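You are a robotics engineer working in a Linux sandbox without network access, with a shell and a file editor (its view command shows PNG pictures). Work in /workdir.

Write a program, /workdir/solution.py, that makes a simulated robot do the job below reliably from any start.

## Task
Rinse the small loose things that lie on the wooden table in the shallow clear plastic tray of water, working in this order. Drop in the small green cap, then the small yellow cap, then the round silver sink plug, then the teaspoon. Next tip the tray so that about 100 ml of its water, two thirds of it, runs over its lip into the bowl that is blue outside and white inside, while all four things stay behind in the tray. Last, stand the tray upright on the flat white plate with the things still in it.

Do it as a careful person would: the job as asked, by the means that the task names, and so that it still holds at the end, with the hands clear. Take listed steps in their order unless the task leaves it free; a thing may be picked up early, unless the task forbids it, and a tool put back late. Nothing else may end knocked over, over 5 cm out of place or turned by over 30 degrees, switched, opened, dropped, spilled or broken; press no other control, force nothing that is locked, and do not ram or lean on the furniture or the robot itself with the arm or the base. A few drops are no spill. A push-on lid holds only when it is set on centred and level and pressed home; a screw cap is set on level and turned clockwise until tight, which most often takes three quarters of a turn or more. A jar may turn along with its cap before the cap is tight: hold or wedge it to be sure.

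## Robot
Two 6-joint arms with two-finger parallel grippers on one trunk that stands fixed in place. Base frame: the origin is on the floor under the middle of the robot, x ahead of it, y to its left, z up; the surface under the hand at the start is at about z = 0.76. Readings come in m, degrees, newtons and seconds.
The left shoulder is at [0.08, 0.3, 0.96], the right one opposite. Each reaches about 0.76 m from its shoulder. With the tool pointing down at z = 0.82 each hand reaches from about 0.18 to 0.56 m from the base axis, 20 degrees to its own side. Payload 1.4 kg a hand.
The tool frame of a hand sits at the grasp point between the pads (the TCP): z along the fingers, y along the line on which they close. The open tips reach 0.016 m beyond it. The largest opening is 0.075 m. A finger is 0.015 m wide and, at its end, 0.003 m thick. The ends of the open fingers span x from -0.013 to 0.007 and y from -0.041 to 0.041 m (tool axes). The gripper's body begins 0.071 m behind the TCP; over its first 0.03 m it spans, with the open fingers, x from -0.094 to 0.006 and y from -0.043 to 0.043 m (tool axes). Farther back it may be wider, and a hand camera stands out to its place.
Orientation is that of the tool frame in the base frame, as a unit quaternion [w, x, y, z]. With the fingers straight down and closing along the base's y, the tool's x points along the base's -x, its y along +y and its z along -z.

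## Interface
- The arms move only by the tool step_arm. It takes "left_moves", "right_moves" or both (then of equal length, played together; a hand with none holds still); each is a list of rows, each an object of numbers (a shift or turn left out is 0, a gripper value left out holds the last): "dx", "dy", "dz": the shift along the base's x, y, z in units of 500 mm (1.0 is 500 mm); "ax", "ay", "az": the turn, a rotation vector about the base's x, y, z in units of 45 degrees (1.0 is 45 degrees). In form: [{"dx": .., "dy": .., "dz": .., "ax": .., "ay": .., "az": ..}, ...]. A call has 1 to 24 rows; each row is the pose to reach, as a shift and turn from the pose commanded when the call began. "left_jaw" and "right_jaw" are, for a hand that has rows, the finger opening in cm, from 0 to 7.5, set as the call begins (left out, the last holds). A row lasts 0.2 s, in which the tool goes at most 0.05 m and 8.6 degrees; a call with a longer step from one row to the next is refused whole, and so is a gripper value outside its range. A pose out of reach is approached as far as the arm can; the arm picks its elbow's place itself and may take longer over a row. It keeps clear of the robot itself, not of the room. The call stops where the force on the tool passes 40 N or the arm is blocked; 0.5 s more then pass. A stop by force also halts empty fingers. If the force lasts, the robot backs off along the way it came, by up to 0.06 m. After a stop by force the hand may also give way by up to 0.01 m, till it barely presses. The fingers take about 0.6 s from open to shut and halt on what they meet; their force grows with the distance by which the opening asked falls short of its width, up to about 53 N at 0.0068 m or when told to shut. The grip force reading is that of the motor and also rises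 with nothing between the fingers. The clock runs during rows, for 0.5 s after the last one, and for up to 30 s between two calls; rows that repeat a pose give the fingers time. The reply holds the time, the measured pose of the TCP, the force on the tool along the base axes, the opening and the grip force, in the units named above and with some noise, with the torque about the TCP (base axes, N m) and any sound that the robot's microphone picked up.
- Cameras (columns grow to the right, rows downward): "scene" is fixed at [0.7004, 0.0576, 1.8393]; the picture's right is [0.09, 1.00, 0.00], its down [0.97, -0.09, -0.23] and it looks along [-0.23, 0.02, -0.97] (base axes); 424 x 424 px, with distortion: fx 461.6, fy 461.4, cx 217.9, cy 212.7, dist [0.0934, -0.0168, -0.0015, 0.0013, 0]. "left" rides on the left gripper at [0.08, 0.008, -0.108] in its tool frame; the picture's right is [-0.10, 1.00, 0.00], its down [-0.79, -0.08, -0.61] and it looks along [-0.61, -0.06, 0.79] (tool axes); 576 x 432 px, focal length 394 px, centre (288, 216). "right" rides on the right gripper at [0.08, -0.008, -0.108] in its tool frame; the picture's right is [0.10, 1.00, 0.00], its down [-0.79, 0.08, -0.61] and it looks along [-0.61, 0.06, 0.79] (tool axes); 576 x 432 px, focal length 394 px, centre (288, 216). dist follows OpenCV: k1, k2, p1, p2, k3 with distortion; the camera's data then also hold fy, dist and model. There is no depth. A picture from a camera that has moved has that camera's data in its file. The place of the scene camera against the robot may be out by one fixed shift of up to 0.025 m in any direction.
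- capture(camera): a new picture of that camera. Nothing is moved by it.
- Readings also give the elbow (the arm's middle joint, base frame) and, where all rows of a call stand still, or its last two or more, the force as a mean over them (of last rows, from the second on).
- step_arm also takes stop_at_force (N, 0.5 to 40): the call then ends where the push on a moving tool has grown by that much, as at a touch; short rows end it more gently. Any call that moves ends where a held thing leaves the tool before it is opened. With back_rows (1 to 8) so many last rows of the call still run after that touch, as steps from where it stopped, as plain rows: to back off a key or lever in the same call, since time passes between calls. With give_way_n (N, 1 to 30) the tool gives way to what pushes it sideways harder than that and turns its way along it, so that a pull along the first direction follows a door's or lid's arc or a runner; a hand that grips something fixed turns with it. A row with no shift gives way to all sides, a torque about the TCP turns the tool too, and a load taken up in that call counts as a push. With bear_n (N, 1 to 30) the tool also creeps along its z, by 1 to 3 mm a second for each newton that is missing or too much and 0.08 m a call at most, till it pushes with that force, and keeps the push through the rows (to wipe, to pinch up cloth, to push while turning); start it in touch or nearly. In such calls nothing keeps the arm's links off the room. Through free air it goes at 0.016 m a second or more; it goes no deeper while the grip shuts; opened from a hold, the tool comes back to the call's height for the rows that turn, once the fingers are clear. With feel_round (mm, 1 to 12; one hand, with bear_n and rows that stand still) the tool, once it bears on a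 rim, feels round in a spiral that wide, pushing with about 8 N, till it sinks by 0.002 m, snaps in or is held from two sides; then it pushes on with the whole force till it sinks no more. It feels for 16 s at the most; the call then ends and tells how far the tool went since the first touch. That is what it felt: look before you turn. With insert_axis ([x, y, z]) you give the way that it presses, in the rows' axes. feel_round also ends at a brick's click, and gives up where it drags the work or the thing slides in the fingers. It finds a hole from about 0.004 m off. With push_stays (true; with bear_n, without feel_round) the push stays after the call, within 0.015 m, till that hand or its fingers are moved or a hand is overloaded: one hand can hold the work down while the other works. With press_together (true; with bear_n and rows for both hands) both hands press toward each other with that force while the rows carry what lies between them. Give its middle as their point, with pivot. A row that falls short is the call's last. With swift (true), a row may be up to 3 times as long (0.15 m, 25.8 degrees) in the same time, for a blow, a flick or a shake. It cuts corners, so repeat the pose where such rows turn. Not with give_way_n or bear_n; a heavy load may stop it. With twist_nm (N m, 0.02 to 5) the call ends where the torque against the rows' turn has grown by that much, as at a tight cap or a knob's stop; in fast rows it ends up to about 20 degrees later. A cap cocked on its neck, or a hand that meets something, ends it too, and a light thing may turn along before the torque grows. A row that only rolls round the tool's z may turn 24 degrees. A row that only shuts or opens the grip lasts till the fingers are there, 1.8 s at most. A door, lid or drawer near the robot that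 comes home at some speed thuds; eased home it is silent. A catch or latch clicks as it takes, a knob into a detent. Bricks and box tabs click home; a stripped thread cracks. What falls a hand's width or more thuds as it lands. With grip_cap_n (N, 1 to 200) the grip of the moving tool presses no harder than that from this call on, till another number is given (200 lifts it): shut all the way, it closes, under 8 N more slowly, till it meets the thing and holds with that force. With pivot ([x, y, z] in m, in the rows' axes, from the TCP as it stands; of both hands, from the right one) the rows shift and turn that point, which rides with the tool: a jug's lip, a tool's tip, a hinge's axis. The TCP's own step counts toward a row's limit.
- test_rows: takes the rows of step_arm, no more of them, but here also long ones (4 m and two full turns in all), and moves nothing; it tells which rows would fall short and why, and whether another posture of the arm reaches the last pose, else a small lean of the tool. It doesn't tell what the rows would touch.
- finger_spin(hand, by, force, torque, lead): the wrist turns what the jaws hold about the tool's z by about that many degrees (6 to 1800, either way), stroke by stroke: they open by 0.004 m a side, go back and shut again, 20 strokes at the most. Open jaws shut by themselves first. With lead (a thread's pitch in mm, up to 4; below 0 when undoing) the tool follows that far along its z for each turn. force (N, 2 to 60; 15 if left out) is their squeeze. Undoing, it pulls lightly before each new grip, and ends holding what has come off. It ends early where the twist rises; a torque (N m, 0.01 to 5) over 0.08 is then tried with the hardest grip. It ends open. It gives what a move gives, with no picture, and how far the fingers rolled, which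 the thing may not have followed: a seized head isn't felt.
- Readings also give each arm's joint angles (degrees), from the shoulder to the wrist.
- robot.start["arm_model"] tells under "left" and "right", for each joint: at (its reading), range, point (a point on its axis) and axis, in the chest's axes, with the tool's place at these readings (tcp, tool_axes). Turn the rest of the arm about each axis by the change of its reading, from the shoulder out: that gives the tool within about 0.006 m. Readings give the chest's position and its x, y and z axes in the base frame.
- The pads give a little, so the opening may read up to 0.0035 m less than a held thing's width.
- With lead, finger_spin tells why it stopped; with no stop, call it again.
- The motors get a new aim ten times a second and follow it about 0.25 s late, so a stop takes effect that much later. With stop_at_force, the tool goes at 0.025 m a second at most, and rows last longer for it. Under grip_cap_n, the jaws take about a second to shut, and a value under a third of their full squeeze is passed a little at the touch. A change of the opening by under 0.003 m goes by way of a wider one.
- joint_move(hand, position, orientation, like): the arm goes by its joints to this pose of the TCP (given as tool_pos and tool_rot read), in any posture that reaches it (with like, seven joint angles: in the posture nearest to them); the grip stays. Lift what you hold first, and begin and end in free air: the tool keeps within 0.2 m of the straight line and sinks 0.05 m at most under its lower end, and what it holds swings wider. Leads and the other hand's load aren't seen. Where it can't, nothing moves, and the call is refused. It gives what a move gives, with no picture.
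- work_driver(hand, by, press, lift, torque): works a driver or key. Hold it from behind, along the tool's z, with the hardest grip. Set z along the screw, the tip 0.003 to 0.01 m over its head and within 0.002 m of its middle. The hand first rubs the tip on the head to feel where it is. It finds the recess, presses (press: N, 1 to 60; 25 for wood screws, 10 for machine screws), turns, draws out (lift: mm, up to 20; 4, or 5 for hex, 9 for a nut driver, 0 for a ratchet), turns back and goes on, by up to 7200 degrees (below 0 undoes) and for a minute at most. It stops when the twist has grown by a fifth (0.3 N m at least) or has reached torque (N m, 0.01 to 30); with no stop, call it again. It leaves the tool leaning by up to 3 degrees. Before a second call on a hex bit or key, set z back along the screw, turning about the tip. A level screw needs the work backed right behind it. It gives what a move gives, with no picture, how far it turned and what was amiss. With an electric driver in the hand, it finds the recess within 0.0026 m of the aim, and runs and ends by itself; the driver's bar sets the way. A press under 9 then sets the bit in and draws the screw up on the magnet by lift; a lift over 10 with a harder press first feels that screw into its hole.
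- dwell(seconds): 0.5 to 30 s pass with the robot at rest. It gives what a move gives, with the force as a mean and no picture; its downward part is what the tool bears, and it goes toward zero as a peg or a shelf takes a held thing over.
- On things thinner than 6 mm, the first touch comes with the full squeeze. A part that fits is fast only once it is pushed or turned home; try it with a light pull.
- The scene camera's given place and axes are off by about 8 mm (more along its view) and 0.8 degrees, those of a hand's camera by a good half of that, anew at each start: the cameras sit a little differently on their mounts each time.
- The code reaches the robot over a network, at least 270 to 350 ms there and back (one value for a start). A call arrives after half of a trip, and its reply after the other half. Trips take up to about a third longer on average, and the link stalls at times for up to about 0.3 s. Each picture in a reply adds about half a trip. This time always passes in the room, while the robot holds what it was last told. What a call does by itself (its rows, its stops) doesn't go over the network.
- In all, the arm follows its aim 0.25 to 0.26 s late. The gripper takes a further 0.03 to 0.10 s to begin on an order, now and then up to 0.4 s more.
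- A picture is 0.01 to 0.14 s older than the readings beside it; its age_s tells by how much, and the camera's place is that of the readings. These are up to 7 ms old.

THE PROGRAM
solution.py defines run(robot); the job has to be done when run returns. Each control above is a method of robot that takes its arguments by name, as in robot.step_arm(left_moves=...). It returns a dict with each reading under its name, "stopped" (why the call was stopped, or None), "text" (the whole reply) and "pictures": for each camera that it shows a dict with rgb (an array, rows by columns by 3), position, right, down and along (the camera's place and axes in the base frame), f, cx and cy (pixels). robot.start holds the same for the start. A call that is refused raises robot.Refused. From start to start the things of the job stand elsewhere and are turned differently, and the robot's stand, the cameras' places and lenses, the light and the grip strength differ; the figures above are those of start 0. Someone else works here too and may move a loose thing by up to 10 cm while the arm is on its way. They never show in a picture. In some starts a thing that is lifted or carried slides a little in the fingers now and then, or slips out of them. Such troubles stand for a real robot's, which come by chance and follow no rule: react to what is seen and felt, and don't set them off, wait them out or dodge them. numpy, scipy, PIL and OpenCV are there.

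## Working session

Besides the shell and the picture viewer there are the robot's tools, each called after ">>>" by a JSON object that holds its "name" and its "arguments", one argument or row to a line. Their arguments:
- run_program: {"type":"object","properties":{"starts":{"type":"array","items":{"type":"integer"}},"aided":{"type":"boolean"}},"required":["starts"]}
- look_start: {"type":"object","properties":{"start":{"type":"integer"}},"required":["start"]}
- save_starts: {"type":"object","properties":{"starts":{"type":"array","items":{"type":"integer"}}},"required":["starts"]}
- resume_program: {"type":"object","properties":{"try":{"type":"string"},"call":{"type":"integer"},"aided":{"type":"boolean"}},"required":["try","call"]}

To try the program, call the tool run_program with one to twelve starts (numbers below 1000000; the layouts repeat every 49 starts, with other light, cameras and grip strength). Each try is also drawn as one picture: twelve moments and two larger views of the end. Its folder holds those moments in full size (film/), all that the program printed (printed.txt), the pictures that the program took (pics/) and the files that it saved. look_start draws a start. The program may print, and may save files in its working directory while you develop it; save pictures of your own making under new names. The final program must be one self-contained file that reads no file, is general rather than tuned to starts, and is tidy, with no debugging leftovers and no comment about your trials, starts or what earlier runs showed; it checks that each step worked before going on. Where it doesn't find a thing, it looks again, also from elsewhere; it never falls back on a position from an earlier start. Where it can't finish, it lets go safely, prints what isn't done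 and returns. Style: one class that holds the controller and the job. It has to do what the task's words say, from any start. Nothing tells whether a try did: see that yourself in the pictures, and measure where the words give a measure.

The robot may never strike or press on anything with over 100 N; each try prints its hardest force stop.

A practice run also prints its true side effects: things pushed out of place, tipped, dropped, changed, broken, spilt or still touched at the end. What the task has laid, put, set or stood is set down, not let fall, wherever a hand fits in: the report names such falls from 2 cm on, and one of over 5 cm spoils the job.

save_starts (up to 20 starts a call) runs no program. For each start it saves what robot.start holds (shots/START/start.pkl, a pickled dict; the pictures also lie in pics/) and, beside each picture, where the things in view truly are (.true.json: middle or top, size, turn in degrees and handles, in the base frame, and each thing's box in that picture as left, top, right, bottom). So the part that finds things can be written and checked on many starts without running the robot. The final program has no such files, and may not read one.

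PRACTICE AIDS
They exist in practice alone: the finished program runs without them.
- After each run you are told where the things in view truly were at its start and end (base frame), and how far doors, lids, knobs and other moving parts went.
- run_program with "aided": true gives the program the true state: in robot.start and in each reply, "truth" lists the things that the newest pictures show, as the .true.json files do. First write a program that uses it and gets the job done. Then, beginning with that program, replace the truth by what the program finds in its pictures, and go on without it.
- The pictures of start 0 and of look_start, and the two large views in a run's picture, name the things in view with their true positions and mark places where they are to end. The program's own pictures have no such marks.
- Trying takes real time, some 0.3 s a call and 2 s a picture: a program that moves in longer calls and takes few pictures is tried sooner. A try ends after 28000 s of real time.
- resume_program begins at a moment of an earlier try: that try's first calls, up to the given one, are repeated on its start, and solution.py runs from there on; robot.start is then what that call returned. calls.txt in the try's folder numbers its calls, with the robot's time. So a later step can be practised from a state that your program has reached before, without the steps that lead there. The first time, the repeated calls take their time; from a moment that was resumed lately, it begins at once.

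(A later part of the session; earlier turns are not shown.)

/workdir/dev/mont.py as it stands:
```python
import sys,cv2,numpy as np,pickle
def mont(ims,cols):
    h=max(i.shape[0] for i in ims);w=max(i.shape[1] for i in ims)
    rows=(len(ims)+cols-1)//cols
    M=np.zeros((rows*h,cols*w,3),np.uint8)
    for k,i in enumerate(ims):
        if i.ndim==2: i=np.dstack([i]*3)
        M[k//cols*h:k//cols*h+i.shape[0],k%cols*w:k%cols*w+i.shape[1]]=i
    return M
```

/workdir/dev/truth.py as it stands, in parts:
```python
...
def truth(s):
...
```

```bash
cd /workdir; ls runs/003_start0 runs/003_start0/*/ | head -80; head -c 6500 runs/003_start0/printed.txt; head -20 runs/003_start0/calls.txt | cut -c1-300
```

```text
runs/003_start0:
calls.txt
film
film.png
log.pkl
pics
printed.txt
solution.py

runs/003_start0/film/:
00_0s.png
01_2s.png
02_10s.png
03_13s.png
04_17s.png
05_27s.png
06_28s.png
07_36s.png
08_43s.png
09_46s.png
10_54s.png
11_54s.png

runs/003_start0/pics/:
000_left.json
000_left.png
000_right.json
000_right.png
000_scene.json
000_scene.png
002_scene.json
002_scene.png
006_right.json
006_right.png
007_scene.json
007_scene.png
010_right.json
010_right.png
011_scene.json
011_scene.png
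014_right.json
014_right.png
015_scene.json
015_scene.png
018_right.json
018_right.png
019_scene.json
019_scene.png
022_right.json
022_right.png
023_scene.json
023_scene.png
027_right.json
027_right.png
028_scene.json
028_scene.png
031_right.json
031_right.png
032_scene.json
032_scene.png
035_right.json
035_right.png
036_scene.json
036_scene.png
038_right.json
038_right.png
040_right.json
040_right.png
044_scene.json
044_scene.png
046_scene.json
046_scene.png
048_scene.json
048_scene.png
['Refused', 'start']
<class 'list'> [{'name': 'lid', 'centre': [0.57, -0.01, 0.765], 'size': [0.027, 0.027, 0.011], 'yaw': -180.0, 'tilt': 0, 'foot_top_z': [0.76, 0.771]}, {'name': 'food box', 'top': [0.528, 0.114, 0.764], 'size': [0.13, 0.058], 'yaw': -22.0}, {'name': 'lid', 'centre': [0.47, -0.01, 0.766], 'size': [0.032, 0.032, 0.01
move left t=1.9 to [0.33 0.5  0.98] err mm [-1.2 -0.7 -2.8] deg [-0.2  0.8 -0.1] F [-2.4, -1.8, -3.3] T [0.07, 0.02, 0.05] open 0.0749 0.0 q [-36.4, 14.8, 0.0, 87.6, 68.4, 90.0, -1.5]
t: 1.9
left_tool_pos: [0.3288, 0.4993, 0.9772]
left_tool_rot: [0.076, -0.299, 0.951, 0.027]
left_wrist_force: [-2.4, -1.8, -3.3]
left_torque: [0.07, 0.02, 0.05]
left_opening: 0.0749
left_grasp_force: 0.0
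left_joint angles: [-36.4, 14.8, 0.0, 87.6, 68.4, 90.0, -1.5]
left_elbow: [0.1299, 0.3519, 1.2149]
right_tool_pos: [0.3941, -0.3002, 0.8841]
right_tool_rot: [-0.006, -0.003, 1.0, -0.003]
right_wrist_force: [-1.2, -0.2, 0.5]
right_torque: [-0.03, 0.01, 0.0]
right_opening: 0.0749
right_grasp_force: 0.1
right_joint angles: [0.2, 26.8, 0.0, 93.4, 60.5, 90.4, -0.3]
right_elbow: [0.1989, -0.3, 1.1962]
left joints allow a turn about the tool's z of: [120.0, -120.0]
chest position: [-0.0001, -0.0001, 0.9601]
chest axes: [[1.0, 0.0, 0.0], [0.0, 1.0, 0.0], [0.0, 0.0, 1.0]] ['stopped', 'text', 't', 'left_tool_pos', 'left_tool_rot', 'left_wrist_force', 'left_torque', 'left_opening', 'left_grasp_force', 'left_joint angles', 'left_elbow', 'right_tool_pos', 'right_tool_rot', 'right_wrist_force', 'right_torque', 'right_opening', 'right_grasp_force', 'right_joint angles', 'right_elbow', "left joints allow a turn about the tool's z of", 'chest position', 'chest axes', 'truth', 'pictures'] []
taken ['stopped', 'text', 'taken', 'truth', 'pictures']
right hand would fall short: row 2, 3 (row 2: joint 4 at its end (1 is at the shoulder); short by 0.024 m and 0.0 degrees; no clear posture reaches the last pose from here)
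move right t=4.8 to [ 0.45 -0.15  0.95] err mm [-1.7  1.8  3.1] deg [ 0.4 -0.2 -0.2] F [-8.8, -4.1, -2.4] T [0.04, -0.02, -0.05] open 0.0749 0.1 q [21.2, 33.5, 0.0, 66.4, 69.8, 89.8, 0.4]
move right t=5.8 to [ 0.45 -0.15  0.95] err mm [-0.6 -0.7  1. ] deg [-0.3 -0.1 -0.1] F [-3.6, -1.1, -0.8] T [0.0, 0.05, 0.01] open 0.0749 0.1 q [21.1, 33.8, 0.0, 66.4, 69.8, 90.4, 0.1]
move right t=8.0 to [ 0.45 -0.05  0.95] err mm [  1.3 -41.7   2. ] deg [ 2.  -4.2 -4.5] F [-3.9, -1.1, 0.5] T [-0.01, 0.03, 0.03] open 0.0749 0.0 q [28.2, 51.0, 0.0, 36.9, 87.5, 90.4, -0.1]
move right t=9.1 to [ 0.45 -0.05  0.95] err mm [  1.8 -40.8   0.4] deg [ 1.9 -4.  -4.3] F [0.8, 0.5, 1.9] T [0.0, -0.01, 0.0] open 0.0749 0.2 q [28.3, 51.7, 0.0, 36.1, 87.9, 90.4, -0.1]
move right t=11.6 to [ 0.5  -0.08  0.88] err mm [ -7.7  -0.2 -16. ] deg [-1.   2.   0.2] F [-5.3, -2.8, -2.0] T [0.07, -0.04, 0.06] open 0.0749 0.1 q [26.9, 44.5, 0.0, 68.9, 48.9, 90.0, 0.1]
move right t=12.6 to [ 0.5  -0.08  0.88] err mm [1.3 2.2 2.1] deg [ 0.3 -0.3  0.1] F [-2.6, 0.3, -1.1] T [0.06, -0.02, 0.01] open 0.0749 0.1 q [26.7, 43.3, 0.0, 67.1, 49.2, 89.9, 0.0]
move right t=14.9 to [ 0.55 -0.03  0.84] err mm [ 4.6 -0.6 16. ] deg [ 1.  -1.6 -0.4] F [-3.4, -2.1, 1.6] T [0.01, 0.11, 0.0] open 0.0749 0.0 q [28.5, 46.4, 0.0, 72.9, 23.8, 89.9, 0.1]
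move right t=15.9 to [ 0.55 -0.03  0.84] err mm [ 0.3 -1.7 -4.4] deg [-0.1  0.4 -0.2] F [-8.0, -4.5, -0.4] T [0.03, -0.01, 0.0] open 0.0749 0.1 q [28.7, 48.6, 0.0, 72.7, 24.1, 89.9, 0.1]
move right t=19.5 to [ 0.45 -0.1   0.88] err mm [ 2.8  2.6 -6.9] deg [-0.1  0.2  0. ] F [4.6, 2.5, 0.4] T [0.07, -0.01, -0.08] open 0.0749 0.1 q [32.3, 37.0, 0.0, 79.9, 53.4, 90.8, -54.9]
move right t=20.5 to [ 0.45 -0.1   0.88] err mm [-0.5  0.   0.2] deg [0.  0.1 0.1] F [3.7, 2.5, 0.0] T [0.0, -0.01, -0.02] open 0.0749 0.1 q [32.2, 35.6, 0.0, 80.6, 54.0, 90.8, -55.0]
move right t=25.9 to [ 0.45 -0.1   0.88] err mm [-3.1 -0.7  0. ] deg [-0.6  0.9  0.7] F [0.5, 1.3, -0.1] T [-0.02, 0.02, 0.0] open 0.0749 0.0 q [22.3, 35.9, 0.0, 79.9, 55.2, 89.3, 54.4]
move right t=26.9 to [ 0.45 -0.1   0.88] err mm [-0.3  0.   0.2] deg [-0.   0.   0.1] F [0.2, 1.9, -0.1] T [-0.06, 0.03, 0.05] open 0.0749 0.1 q [22.1, 35.5, 0.0, 80.6, 53.9, 89.2, 55.0]
move right t=30.8 to [0.42 0.02 0.93] err mm [ 0.2 -3.5  5. ] deg [ 0.2  0.8 -0.6] F [-2.7, -2.4, -0.6] T [0.01, 0.07, -0.07] open 0.0749 0.1 q [41.0, 57.7, 0.0, 28.1, 84.7, 89.3, 0.1]
move right t=31.8 to [0.42 0.02 0.93] err mm [ 0.4  0.7 -2.5] deg [0.3 0.2 0. ] F [-1.7, -2.0, -0.8] T [0.0, 0.04, -0.04] open 0.0749 0.1 q [41.6, 56.7, 0.0, 31.7, 81.5, 89.7, 0.0]
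move right t=34.4 to [0.5  0.08 0.93] err mm [-0.3  6.1  2.6] deg [ 0.5 -0.3  0.4] F [-2.2, -0.7, -0.9] T [0.05, 0.05, -0.06] open 0.0749 0.0 q [41.3, 53.3, 0.0, 42.3, 48.9, 89.9, 0.1]
move right t=35.5 to [0.5  0.08 0.93] err mm [ 0.3 -1.4 -9.4] deg [-0.6  0.4 -0.3] F [6.0, 5.3, 0.5] T [-0.01, 0.07, 0.0] open 0.0749 0.1 q [40.8, 52.9, 0.0, 45.3, 47.6, 90.3, 0.1]
move right t=38.0 to [0.5  0.08 0.93] err mm [-0.3 -1.5 -2.1] deg [-0.3  0.1 -0.3] F [1.6, -0.2, -1.0] T [0.04, -0.04, -0.01] open 0.0401 0.0 q [40.8, 52.4, 0.0, 44.7, 48.2, 90.3, 0.1]
move right t=40.0 to [0.5  0.08 0.93] err mm [-0.1 -1.2 -1.2] deg [-0.3  0.   0.1] F [0.7, 1.1, -1.3] T [0.0, 0.01, -0.05] open 0.0 40.7 q [40.8, 52.3, 0.0, 44.6, 48.3, 90.1, -0.2]
move right t=43.0 to [ 0.4  -0.2   1.05] err mm [ 4.6  3.  11.7] deg [ 0.2 -1.9  0.5] F [2.4, 1.3, 0.5] T [0.08, -0.08, 0.04] open 0.0749 0.0 q [17.7, 1.6, 0.0, 87.2, 59.5, 94.0, 6.2]
move right t=45.6 to [ 0.55 -0.15  1.25] err mm [-4.5 -1.9 -2.7] deg [ 0.3  1.3 -0. ] F [-4.8, -1.2, -3.2] T [0.06, 0.06, 0.0] open 0.0749 0.1 q [17.9, 1.5, 0.0, 85.5, 4.2, 92.9, 0.7]
move right t=49.5 to [ 0.55 -0.15  1.25] err mm [ 1.8 -2.7  4.8] deg [ 0.1 -0.3  0.3] F [2.2, 0.2, 2.7] T [0.01, 0.11, 0.03] open 0.0749 0.0 q [24.5, 1.5, 0.0, 95.6, -7.4, 99.2, -90.0]
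move right t=53.4 to [ 0.55 -0.15  1.25] err mm [ 0.2  2.8 -5.2] deg [-0.6 -0.2  0.4] F [-0.2, 1.6, -1.2] T [-0.02, -0.04, -0.04] open 0.0 39.7 q [18.3, 2.1, 0.0, 86.8, 1.1, 92.9, -0.6]
1 1.9 s step_arm
2 2.3 s capture
3 2.7 s test_rows
4 4.8 s step_arm
5 5.8 s step_arm
6 6.1 s capture
7 6.6 s capture
8 8.0 s step_arm
9 9.1 s step_arm
10 9.3 s capture
11 9.8 s capture
12 11.6 s step_arm
13 12.6 s step_arm
14 12.9 s capture
15 13.3 s capture
16 14.9 s step_arm
17 15.9 s step_arm
18 16.1 s capture
19 16.6 s capture
20 19.5 s step_arm
```

View /workdir/runs/003_start0/film.png

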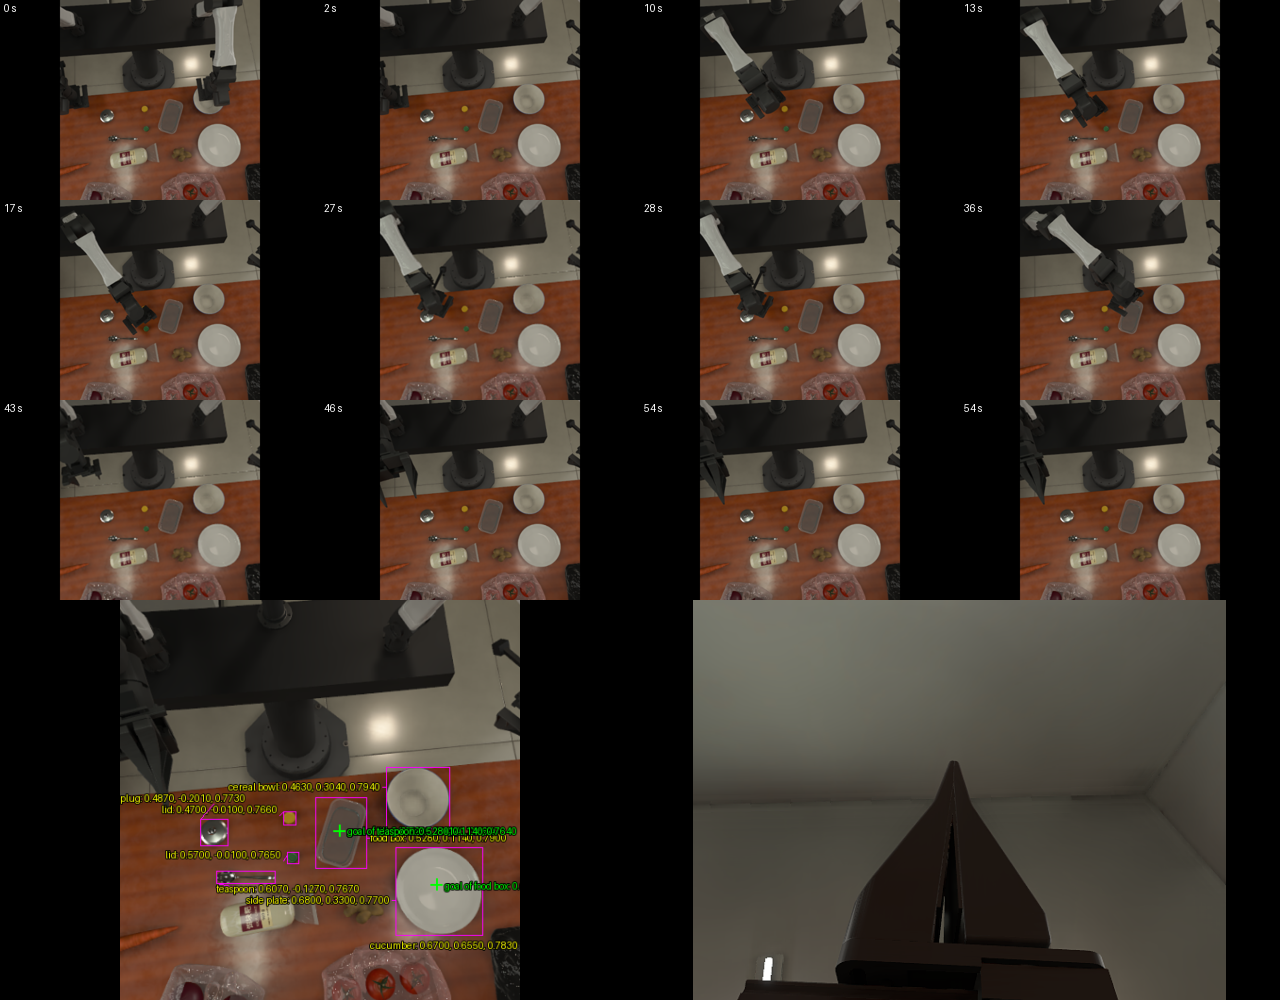

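```bash
cd /workdir; cat > dev/show.py <<'E'
import sys,glob,os; sys.path.insert(0,'/workdir/dev')
from mont import *
# show.py run cols scale pattern...
run=glob.glob('/workdir/runs/%s*'%sys.argv[1])[0]; cols=int(sys.argv[2]); sc=float(sys.argv[3]); ims=[]
for pat in sys.argv[4:]:
    fs=sorted(glob.glob(f'{run}/pics/{pat}.png')) or sorted(glob.glob(f'{run}/{pat}.png')) or sorted(glob.glob(f'{run}/{pat}.jpg'))
    for f in fs:
        im=cv2.imread(f)
        if im.shape[:2]==(432,576): im=im[::-1,::-1]
        im=cv2.resize(im,None,fx=sc,fy=sc,interpolation=cv2.INTER_AREA if sc<1 else cv2.INTER_CUBIC)
        cv2.putText(im,os.path.basename(f)[:-4],(5,15),0,0.5,(0,255,255),1); ims.append(im)
cv2.imwrite('/workdir/dev/m.png',mont(ims,cols)); print(len(ims))
E
python3 dev/show.py 003 3 0.9 '00[1-9]_right' '0[1-3]?_right'; python3 -c "
import pickle
L=pickle.load(open('runs/003_start0/log.pkl','rb'))
for t,r in L[:8]:
    print(t,[ (x['name'],x.get('box')) for x in r['truth']])
"
```

```text
9
start [('lid', None), ('food box', None), ('lid', None), ('plug', None), ('teaspoon', None), ('food box', None), ('cereal bowl', None), ('side plate', None), ('carrot', None), ('ginger root', None), ('rice cake pack', None), ('film tail', None)]
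move [('lid', None), ('food box', None), ('lid', None), ('plug', None), ('teaspoon', None), ('food box', None), ('cereal bowl', None), ('side plate', None), ('carrot', None), ('rice cake pack', None), ('cucumber', None), ('film tail', None)]
cap [('lid', None), ('food box', None), ('lid', None), ('plug', None), ('teaspoon', None), ('food box', None), ('cereal bowl', None), ('side plate', None), ('carrot', None), ('rice cake pack', None), ('cucumber', None), ('film tail', None)]
move [('lid', None), ('food box', None), ('lid', None), ('plug', None), ('teaspoon', None), ('food box', None), ('cereal bowl', None), ('side plate', None), ('rice cake pack', None), ('film tail', None), ('carrot', None), ('cucumber', None), ('ginger root', None)]
move [('lid', None), ('food box', None), ('lid', None), ('plug', None), ('teaspoon', None), ('food box', None), ('cereal bowl', None), ('side plate', None), ('rice cake pack', None), ('film tail', None), ('carrot', None), ('cucumber', None), ('ginger root', None)]
cap [('lid', None), ('food box', None), ('lid', None), ('plug', None), ('teaspoon', None), ('food box', None), ('cereal bowl', None), ('side plate', None), ('rice cake pack', None), ('film tail', None), ('carrot', None), ('cucumber', None), ('ginger root', None)]
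cap [('lid', None), ('food box', None), ('lid', None), ('plug', None), ('teaspoon', None), ('food box', None), ('cereal bowl', None), ('side plate', None), ('rice cake pack', None), ('film tail', None), ('carrot', None), ('cucumber', None), ('ginger root', None)]
move [('lid', None), ('food box', None), ('lid', None), ('plug', None), ('teaspoon', None), ('food box', None), ('cereal bowl', None), ('side plate', None), ('rice cake pack', None), ('film tail', None), ('ginger root', None), ('cucumber', None)]
```

View /workdir/dev/m.png

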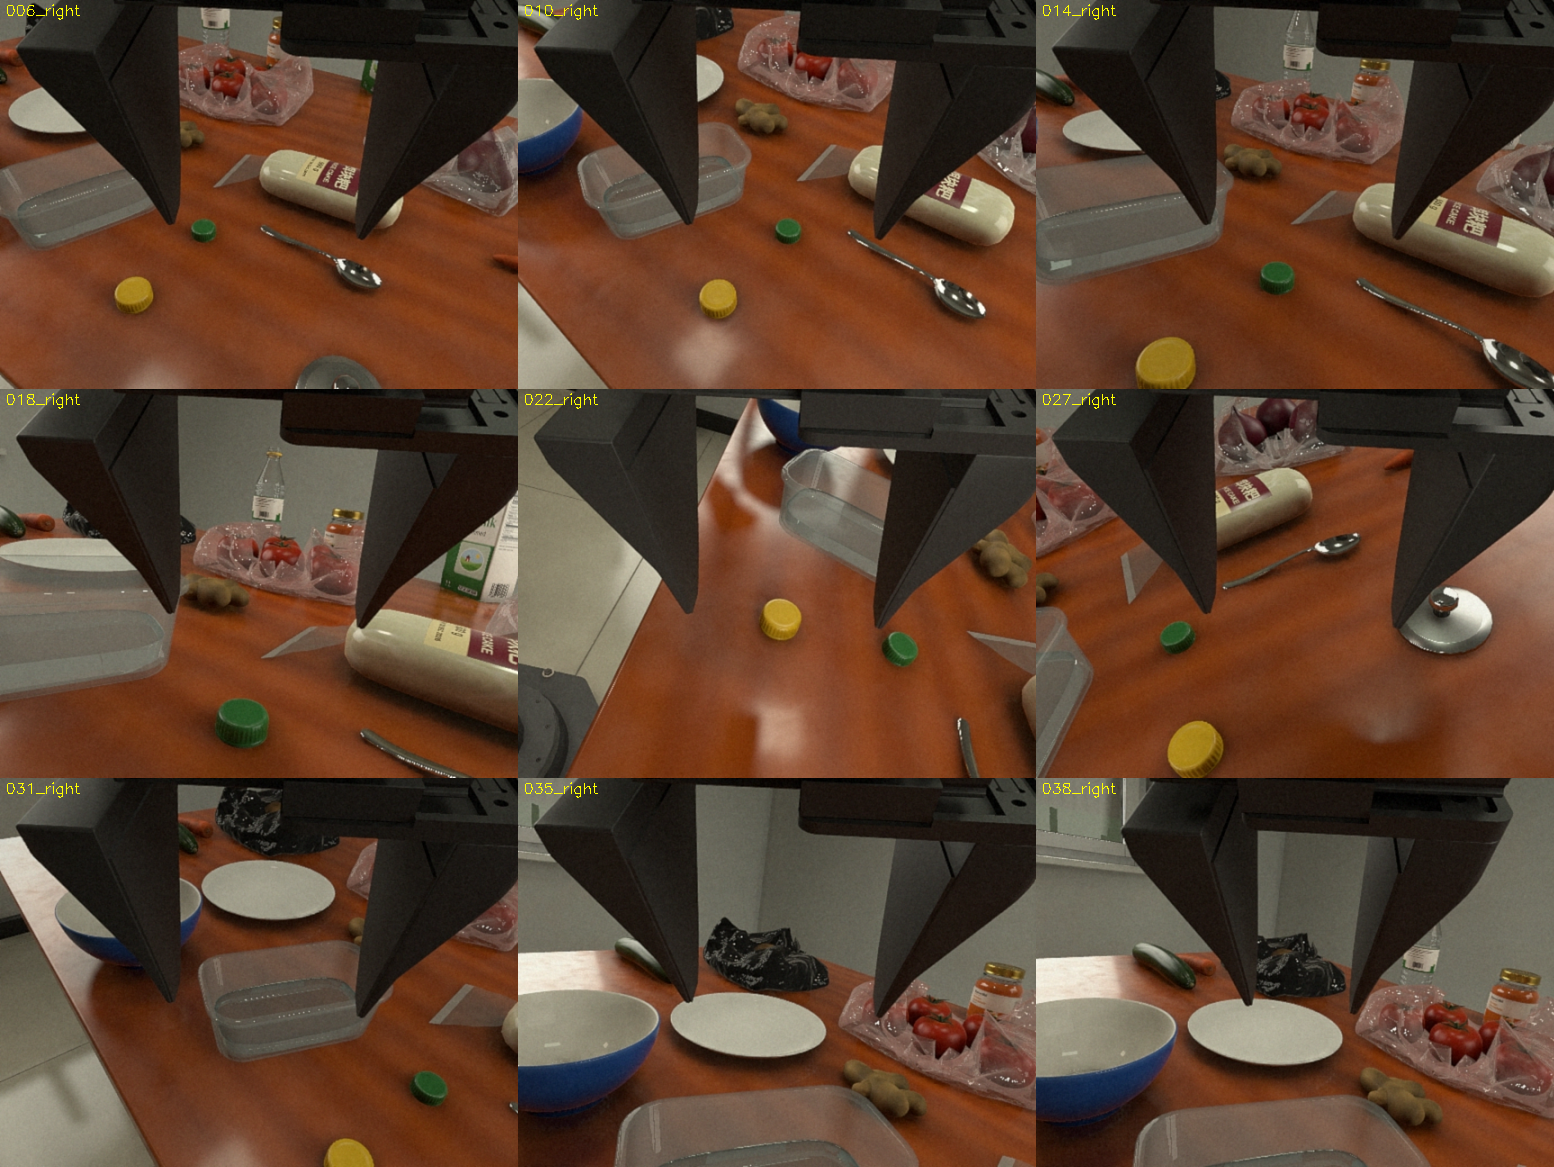

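```bash
cd /workdir; cat > dev/kin.py <<'E'
import numpy as np, pickle
from scipy.spatial.transform import Rotation as Rot
def rz(d): return Rot.from_euler('z', d, degrees=True).as_matrix()
def ry(d): return Rot.from_euler('y', d, degrees=True).as_matrix()
def rx(d): return Rot.from_euler('x', d, degrees=True).as_matrix()
def fk(h,q,P=(0.264,0.245,0.06,0.074,0.1662,0.044)):
    s=1 if h=='right' else -1
    q=[s*q[0],q[1],q[3],q[4],s*(q[5]-90),s*q[6]]
    R=rz(q[0]); p=np.array([0.06,-0.3*s,0.96])+R@[0.02,0,0]
    R=R@ry(q[1]); p=p+R@[0,0,P[0]]
    R=R@ry(q[2]); p=p+R@[-P[2],0,P[1]]
    R=R@ry(q[3]); p=p+R@[0,0,P[3]]
    R=R@rx(q[4])@rz(q[5]); p=p+R@[P[5],0,P[4]]
    return p,R
if __name__=='__main__':
    L=pickle.load(open('runs/003_start0/log.pkl','rb'))
    for t,r in L:
        if 'right_tool_pos' in r:
          for h in (['right'] if r['t']!=1.9 else ['left']):
            p,R=fk(h,r[h+'_joint angles']); q=r[h+'_tool_rot']; R2=Rot.from_quat([*q[1:],q[0]]).as_matrix()
            print(h,np.round((p-r[h+'_tool_pos'])*1000,1),np.round(Rot.from_matrix(R@R2.T).as_rotvec(degrees=True),2))
            last=(np.array(r[h+'_tool_pos']),R2)
    for s in range(6):
        r=pickle.load(open(f'shots/{s}/start.pkl','rb'))
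        for h in('left','right'):
            q=r[h+'_tool_rot']; R2=Rot.from_quat([*q[1:],q[0]]).as_matrix(); c=r['pictures'][h]
            print(h,np.round(R2.T@(c['position']-r[h+'_tool_pos']),4),np.round(R2.T@c['right'],3),np.round(R2.T@c['along'],3))
E
python3 dev/kin.py
```

```text
right [-0.1 -0.4  0.5] [-0.05  0.01  0.06]
left [-0.2  0.2 -0.1] [-0.11 -0.02 -0.01]
right [ 0.2 -0.2 -0.2] [-0.05  0.   -0.  ]
right [ 0.  -0.2 -0.1] [-0.04 -0.05  0.03]
right [-0.1  0.   0.1] [0.03 0.03 0.13]
right [-0.4  0.1 -0.2] [-0.05  0.08  0.01]
right [ 0.  -0.4 -0.1] [-0.02  0.05 -0.01]
right [-0.   0.1  0.4] [-0.03 -0.03  0.05]
right [ 0.2 -0.3 -0. ] [ 0.01 -0.03 -0.02]
right [-0.4  0.3  0.3] [0.07 0.04 0.03]
right [-0.4  0.1 -0.1] [ 0.02  0.08 -0.02]
right [-0.2 -0.2 -0.4] [-0.02  0.08 -0.1 ]
right [0.  0.2 0.4] [ 0.02 -0.1   0.1 ]
right [ 0.3 -0.2  0.4] [-0.05 -0.08 -0.08]
right [ 0.2 -0.4 -0.3] [-0.05  0.06 -0.06]
right [-0.   0.4  0.1] [-0.02 -0.05 -0.01]
right [-0.4  0.3 -0.1] [-0.06 -0.03  0.04]
right [-0.5 -0.1 -0.3] [-0.11  0.05  0.04]
right [ 0.1  0.1 -0.1] [-0.01 -0.03  0.  ]
right [-0.3  0.   0.4] [-0.01  0.02 -0.  ]
right [ 0.5 -0.1  0. ] [-0.    0.02 -0.14]
right [-0.2  0.4  0.3] [-0.01 -0.03  0.04]
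right [-0.1 -0.1 -0.4] [ 0.03  0.   -0.04]
right [ 0.1 -0.  -0.3] [-0.03 -0.    0.03]
left [ 0.0799  0.0073 -0.1067] [-0.099  0.995  0.   ] [-0.609 -0.061  0.791]
right [ 0.0796 -0.0082 -0.1083] [0.097 0.995 0.001] [-0.61   0.058  0.79 ]
left [ 0.0794  0.0081 -0.1061] [-0.096  0.995 -0.002] [-0.611 -0.057  0.79 ]
right [ 0.0798 -0.0073 -0.1081] [0.098 0.995 0.001] [-0.609  0.059  0.791]
left [ 0.0808  0.0077 -0.1065] [-0.097  0.995  0.   ] [-0.611 -0.06   0.79 ]
right [ 0.08   -0.0082 -0.1081] [0.098 0.995 0.001] [-0.61   0.059  0.79 ]
left [ 0.0801  0.0076 -0.1066] [-0.098  0.995  0.003] [-0.61  -0.062  0.79 ]
right [ 0.0794 -0.0076 -0.108 ] [0.097 0.995 0.001] [-0.61   0.058  0.79 ]
left [ 0.0801  0.0074 -0.1066] [-0.098  0.995  0.   ] [-0.608 -0.06   0.791]
right [ 0.0793 -0.0081 -0.1078] [0.098 0.995 0.001] [-0.609  0.059  0.791]
left [ 0.0797  0.0073 -0.106 ] [-0.1    0.995 -0.002] [-0.609 -0.06   0.791]
right [ 0.0791 -0.0075 -0.1081] [ 0.097  0.995 -0.001] [-0.609  0.06   0.791]
```

```bash
cd /workdir; cat > dev/base.py <<'E'
import pickle, time
import numpy as np, cv2
from scipy.spatial.transform import Rotation as Rot

DOWN = np.diag([-1.0, 1.0, -1.0])
def rx(d):
    c, s = np.cos(np.radians(d)), np.sin(np.radians(d)); return np.array([[1, 0, 0], [0, c, -s], [0, s, c]])
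def ry(d):
    c, s = np.cos(np.radians(d)), np.sin(np.radians(d)); return np.array([[c, 0, s], [0, 1, 0], [-s, 0, c]])
def rz(d):
    c, s = np.cos(np.radians(d)), np.sin(np.radians(d)); return np.array([[c, -s, 0], [s, c, 0], [0, 0, 1]])
def rv(w): return Rot.from_rotvec(w, degrees=True).as_matrix()
def lg(R): return Rot.from_matrix(R).as_rotvec(degrees=True)
def aim(heading, tilt, roll=0.0): return rz(heading) @ ry(-tilt) @ rz(roll) @ DOWN
SH = {'left': np.array([0.06, 0.3, 0.96]), 'right': np.array([0.06, -0.3, 0.96])}
def radial(h, p): return np.degrees(np.arctan2(p[1]-SH[h][1], p[0]-SH[h][0]))
def fk(h, q):
    R = rz(q[0]); p = SH[h]+R@[0.02, 0, 0]
    R = R@ry(q[1]); p = p+R@[0, 0, 0.264]
    R = R@ry(q[2]); p = p+R@[-0.06, 0, 0.245]
    R = R@ry(q[3]); p = p+R@[0, 0, 0.074]
    R = R@rx(q[4])@rz(q[5])
    return p+R@[0.044, 0, 0.1662], R
def ik(h, p, R):
    w = np.array(p)-R@[0.044, 0, 0.1662]-SH[h]
    q1 = np.degrees(np.arctan2(w[1], w[0])); M = rz(-q1)@R
    q5 = np.degrees(np.arcsin(-M[1, 2])); pitch = np.degrees(np.arctan2(M[0, 2], M[2, 2])) % 360
    q6 = np.degrees(np.arctan2(M[1, 0], M[1, 1]))
    r = np.hypot(w[0], w[1])-0.02-0.074*np.sin(np.radians(pitch)); z = w[2]-0.074*np.cos(np.radians(pitch))
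    a, b = 0.264, np.hypot(0.06, 0.245); c = (r*r+z*z-a*a-b*b)/(2*a*b)
    if abs(c) > 1: return None
    e = np.arccos(c); q2 = np.degrees(np.arctan2(r, z)-np.arctan2(b*np.sin(e), a+b*np.cos(e))); q3 = np.degrees(e)+13.76
    return np.array([q1, q2, q3, pitch-q2-q3, q5, q6])
def ok(h, p, R):
    q = ik(h, p, R)
    return q is not None and q[2] > 28 and abs(q[3]) < 84 and abs(q[4]) < 84 and abs(q[5]) < 114

class Base:
    def __init__(s, robot):
        s.r = robot; s.last = robot.start; s.log = [('start', robot.start, None)]
        s.truth = {}
        s.note(robot.start)
        s.cmd = {h: s.pose(h) for h in SH}
    def note(s, rep, tag=None):
        if 'left_tool_pos' in rep: s.last = rep
        if tag: s.log.append((tag, rep, dict(s.cmd)))
        for x in rep.get('truth') or []:
            if 'centre' in x and 'size' in x:
                n = x['name']
                if n == 'lid': n = 'green' if max(x['size']) < 0.03 else 'yellow'
                s.truth[n] = x
        return rep
    def pose(s, h):
        q = s.last[h+'_tool_rot']
        return np.array(s.last[h+'_tool_pos']), Rot.from_quat([*q[1:], q[0]]).as_matrix()
    def play(s, h, poses, jaw=None, tag='move', **kw):
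        while poses:
            part, poses = poses[:24], poses[24:]
            p0, R0 = s.cmd[h]
            rows = [dict(zip(('dx','dy','dz','ax','ay','az'), map(float, [*((p-p0)/0.5), *(lg(R@R0.T)/45)]))) for p, R in part]
            a = {h+'_moves': rows, **kw}
            if jaw is not None: a[h+'_jaw'] = jaw*100
            rep = s.r.step_arm(**a); s.cmd[h] = part[-1]; s.note(rep, tag)
            extra = [l for l in rep['text'].split('\n') if not l.startswith(('left', 'right', 'chest', 't:'))]
            if extra: print('   !!', extra)
            if rep['stopped']: print('stopped', rep['stopped']); s.cmd[h] = s.pose(h); break
        return rep
    def say(s, h, tag, p=None, R=None):
        rep = s.last; p1, R1 = s.pose(h)
        if p is None: p, R = s.cmd[h]
        print('%s %s t=%.1f at'%(tag, h[0], rep['t']), np.round(p1, 4), 'err', np.round((p1-p)*1000, 1), np.round(lg(R1@R.T), 1), 'F', rep[h+'_wrist_force'], 'T', rep[h+'_torque'], 'open', rep[h+'_opening'], rep[h+'_grasp_force'])
    def move(s, h, p, R=None, jaw=None, step=0.04, turn=7.0, hold=1, tag='move', fix=0, quiet=False, **kw):
        p0, R0 = s.cmd[h]; p = np.array(p, float)
        if R is None: R = R0
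        d = p-p0; w = lg(R@R0.T)
        n = int(max(1, np.ceil(1.2*np.linalg.norm(d)/step), np.ceil(1.2*np.linalg.norm(w)/turn)))
        u = np.arange(1, n+1)/n; fr = list(0.5*u+0.5*(3*u*u-2*u**3))+[1.0]*hold
        rep = s.play(h, [(p0+d*f, rv(w*f)@R0) for f in fr], jaw, tag, **kw)
        if not quiet: s.say(h, tag, p, R)
        for i in range(fix):
            if rep['stopped']: break
            p1, R1 = s.pose(h); pc, Rc = s.cmd[h]
            rep = s.play(h, [(pc+p-p1, R@R1.T@Rc)]*2, None, tag)
            if not quiet and i == fix-1: s.say(h, '  fix', p, R)
        return rep
    def by(s, h, d, **kw): return s.move(h, s.cmd[h][0]+d, **kw)
    def cap(s, c, tag='cap'):
        return s.note(s.r.capture(camera=c), tag)
    def save(s):
        pickle.dump([(t, dict(r), c) for t, r, c in s.log], open('log.pkl', 'wb'))
    def tell(s, *names):
        for n in names:
            x = s.truth[n]; print('      ', n, {k: v for k, v in x.items() if k not in ('name', 'size')})
E
cat > dev/exp2.py <<'E'
def run(robot):
    b = Base(robot)
    rng = np.random.default_rng(1)
    try:
        b.move('left', [0.30, 0.5, 0.98], aim(35, 10))
        b.move('right', [0.30, -0.5, 0.98], aim(-35, 10))
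        b.cap('scene')
        T = {k: np.array(v['centre']) for k, v in b.truth.items()}
        for h in ('right', 'left'):
            n = 0
            while n < 16:
                p = np.array([rng.uniform(0.28, 0.6), rng.uniform(-0.35, 0.1) if h == 'right' else rng.uniform(-0.05, 0.4), rng.uniform(0.89, 1.02)])
                R = rz(radial(h, p))@rx(rng.uniform(-25, 25))@aim(0, rng.uniform(-15, 40), rng.uniform(-100, 100))
                if not ok(h, p, R): continue
                c = p+R@[0.08, 0, -0.108]; al = R@[-0.61, 0, 0.79]
                seen = 0
                for k in ('green', 'yellow', 'plug', 'cereal bowl', 'side plate', 'food box'):
                    d = R.T@(T[k]-c); z = d@[-0.61, 0, 0.79]; u = d[1]/z; v = d@[-0.79, 0, -0.61]/z
                    if z > 0 and abs(u) < 0.6 and (-0.48 < v < -0.1 or (abs(u) < 0.2 and -0.48 < v < 0.3)): seen += 1
                if seen < 4: continue
                p0, R0 = b.cmd[h]; w = lg(R@R0.T)
                if not all(ok(h, p0+(p-p0)*f, rv(w*f)@R0) for f in np.linspace(0.1, 1, 10)): continue
                n += 1
                b.move(h, p, R)
                if n % 4 == 0:
                    b.note(robot.dwell(seconds=2)); b.say(h, '   dwell')
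                b.cap(h)
            s = 1 if h == 'left' else -1
            b.move(h, [0.35, 0.3*s, 0.98], aim(0, 10))
            b.move(h, [0.30, 0.5*s, 0.98], aim(35*s, 10))
        b.cap('scene')
    finally:
        b.save()
E
cat dev/base.py dev/exp2.py > solution.py; python3 -c "
from solution import *
q=np.array([10,30,80,40,-20,50.]); print(ik('left',*fk('left',q)))"
```

```text
[ 10.          30.          79.99921489  40.00078511 -20.
  50.        ]
```

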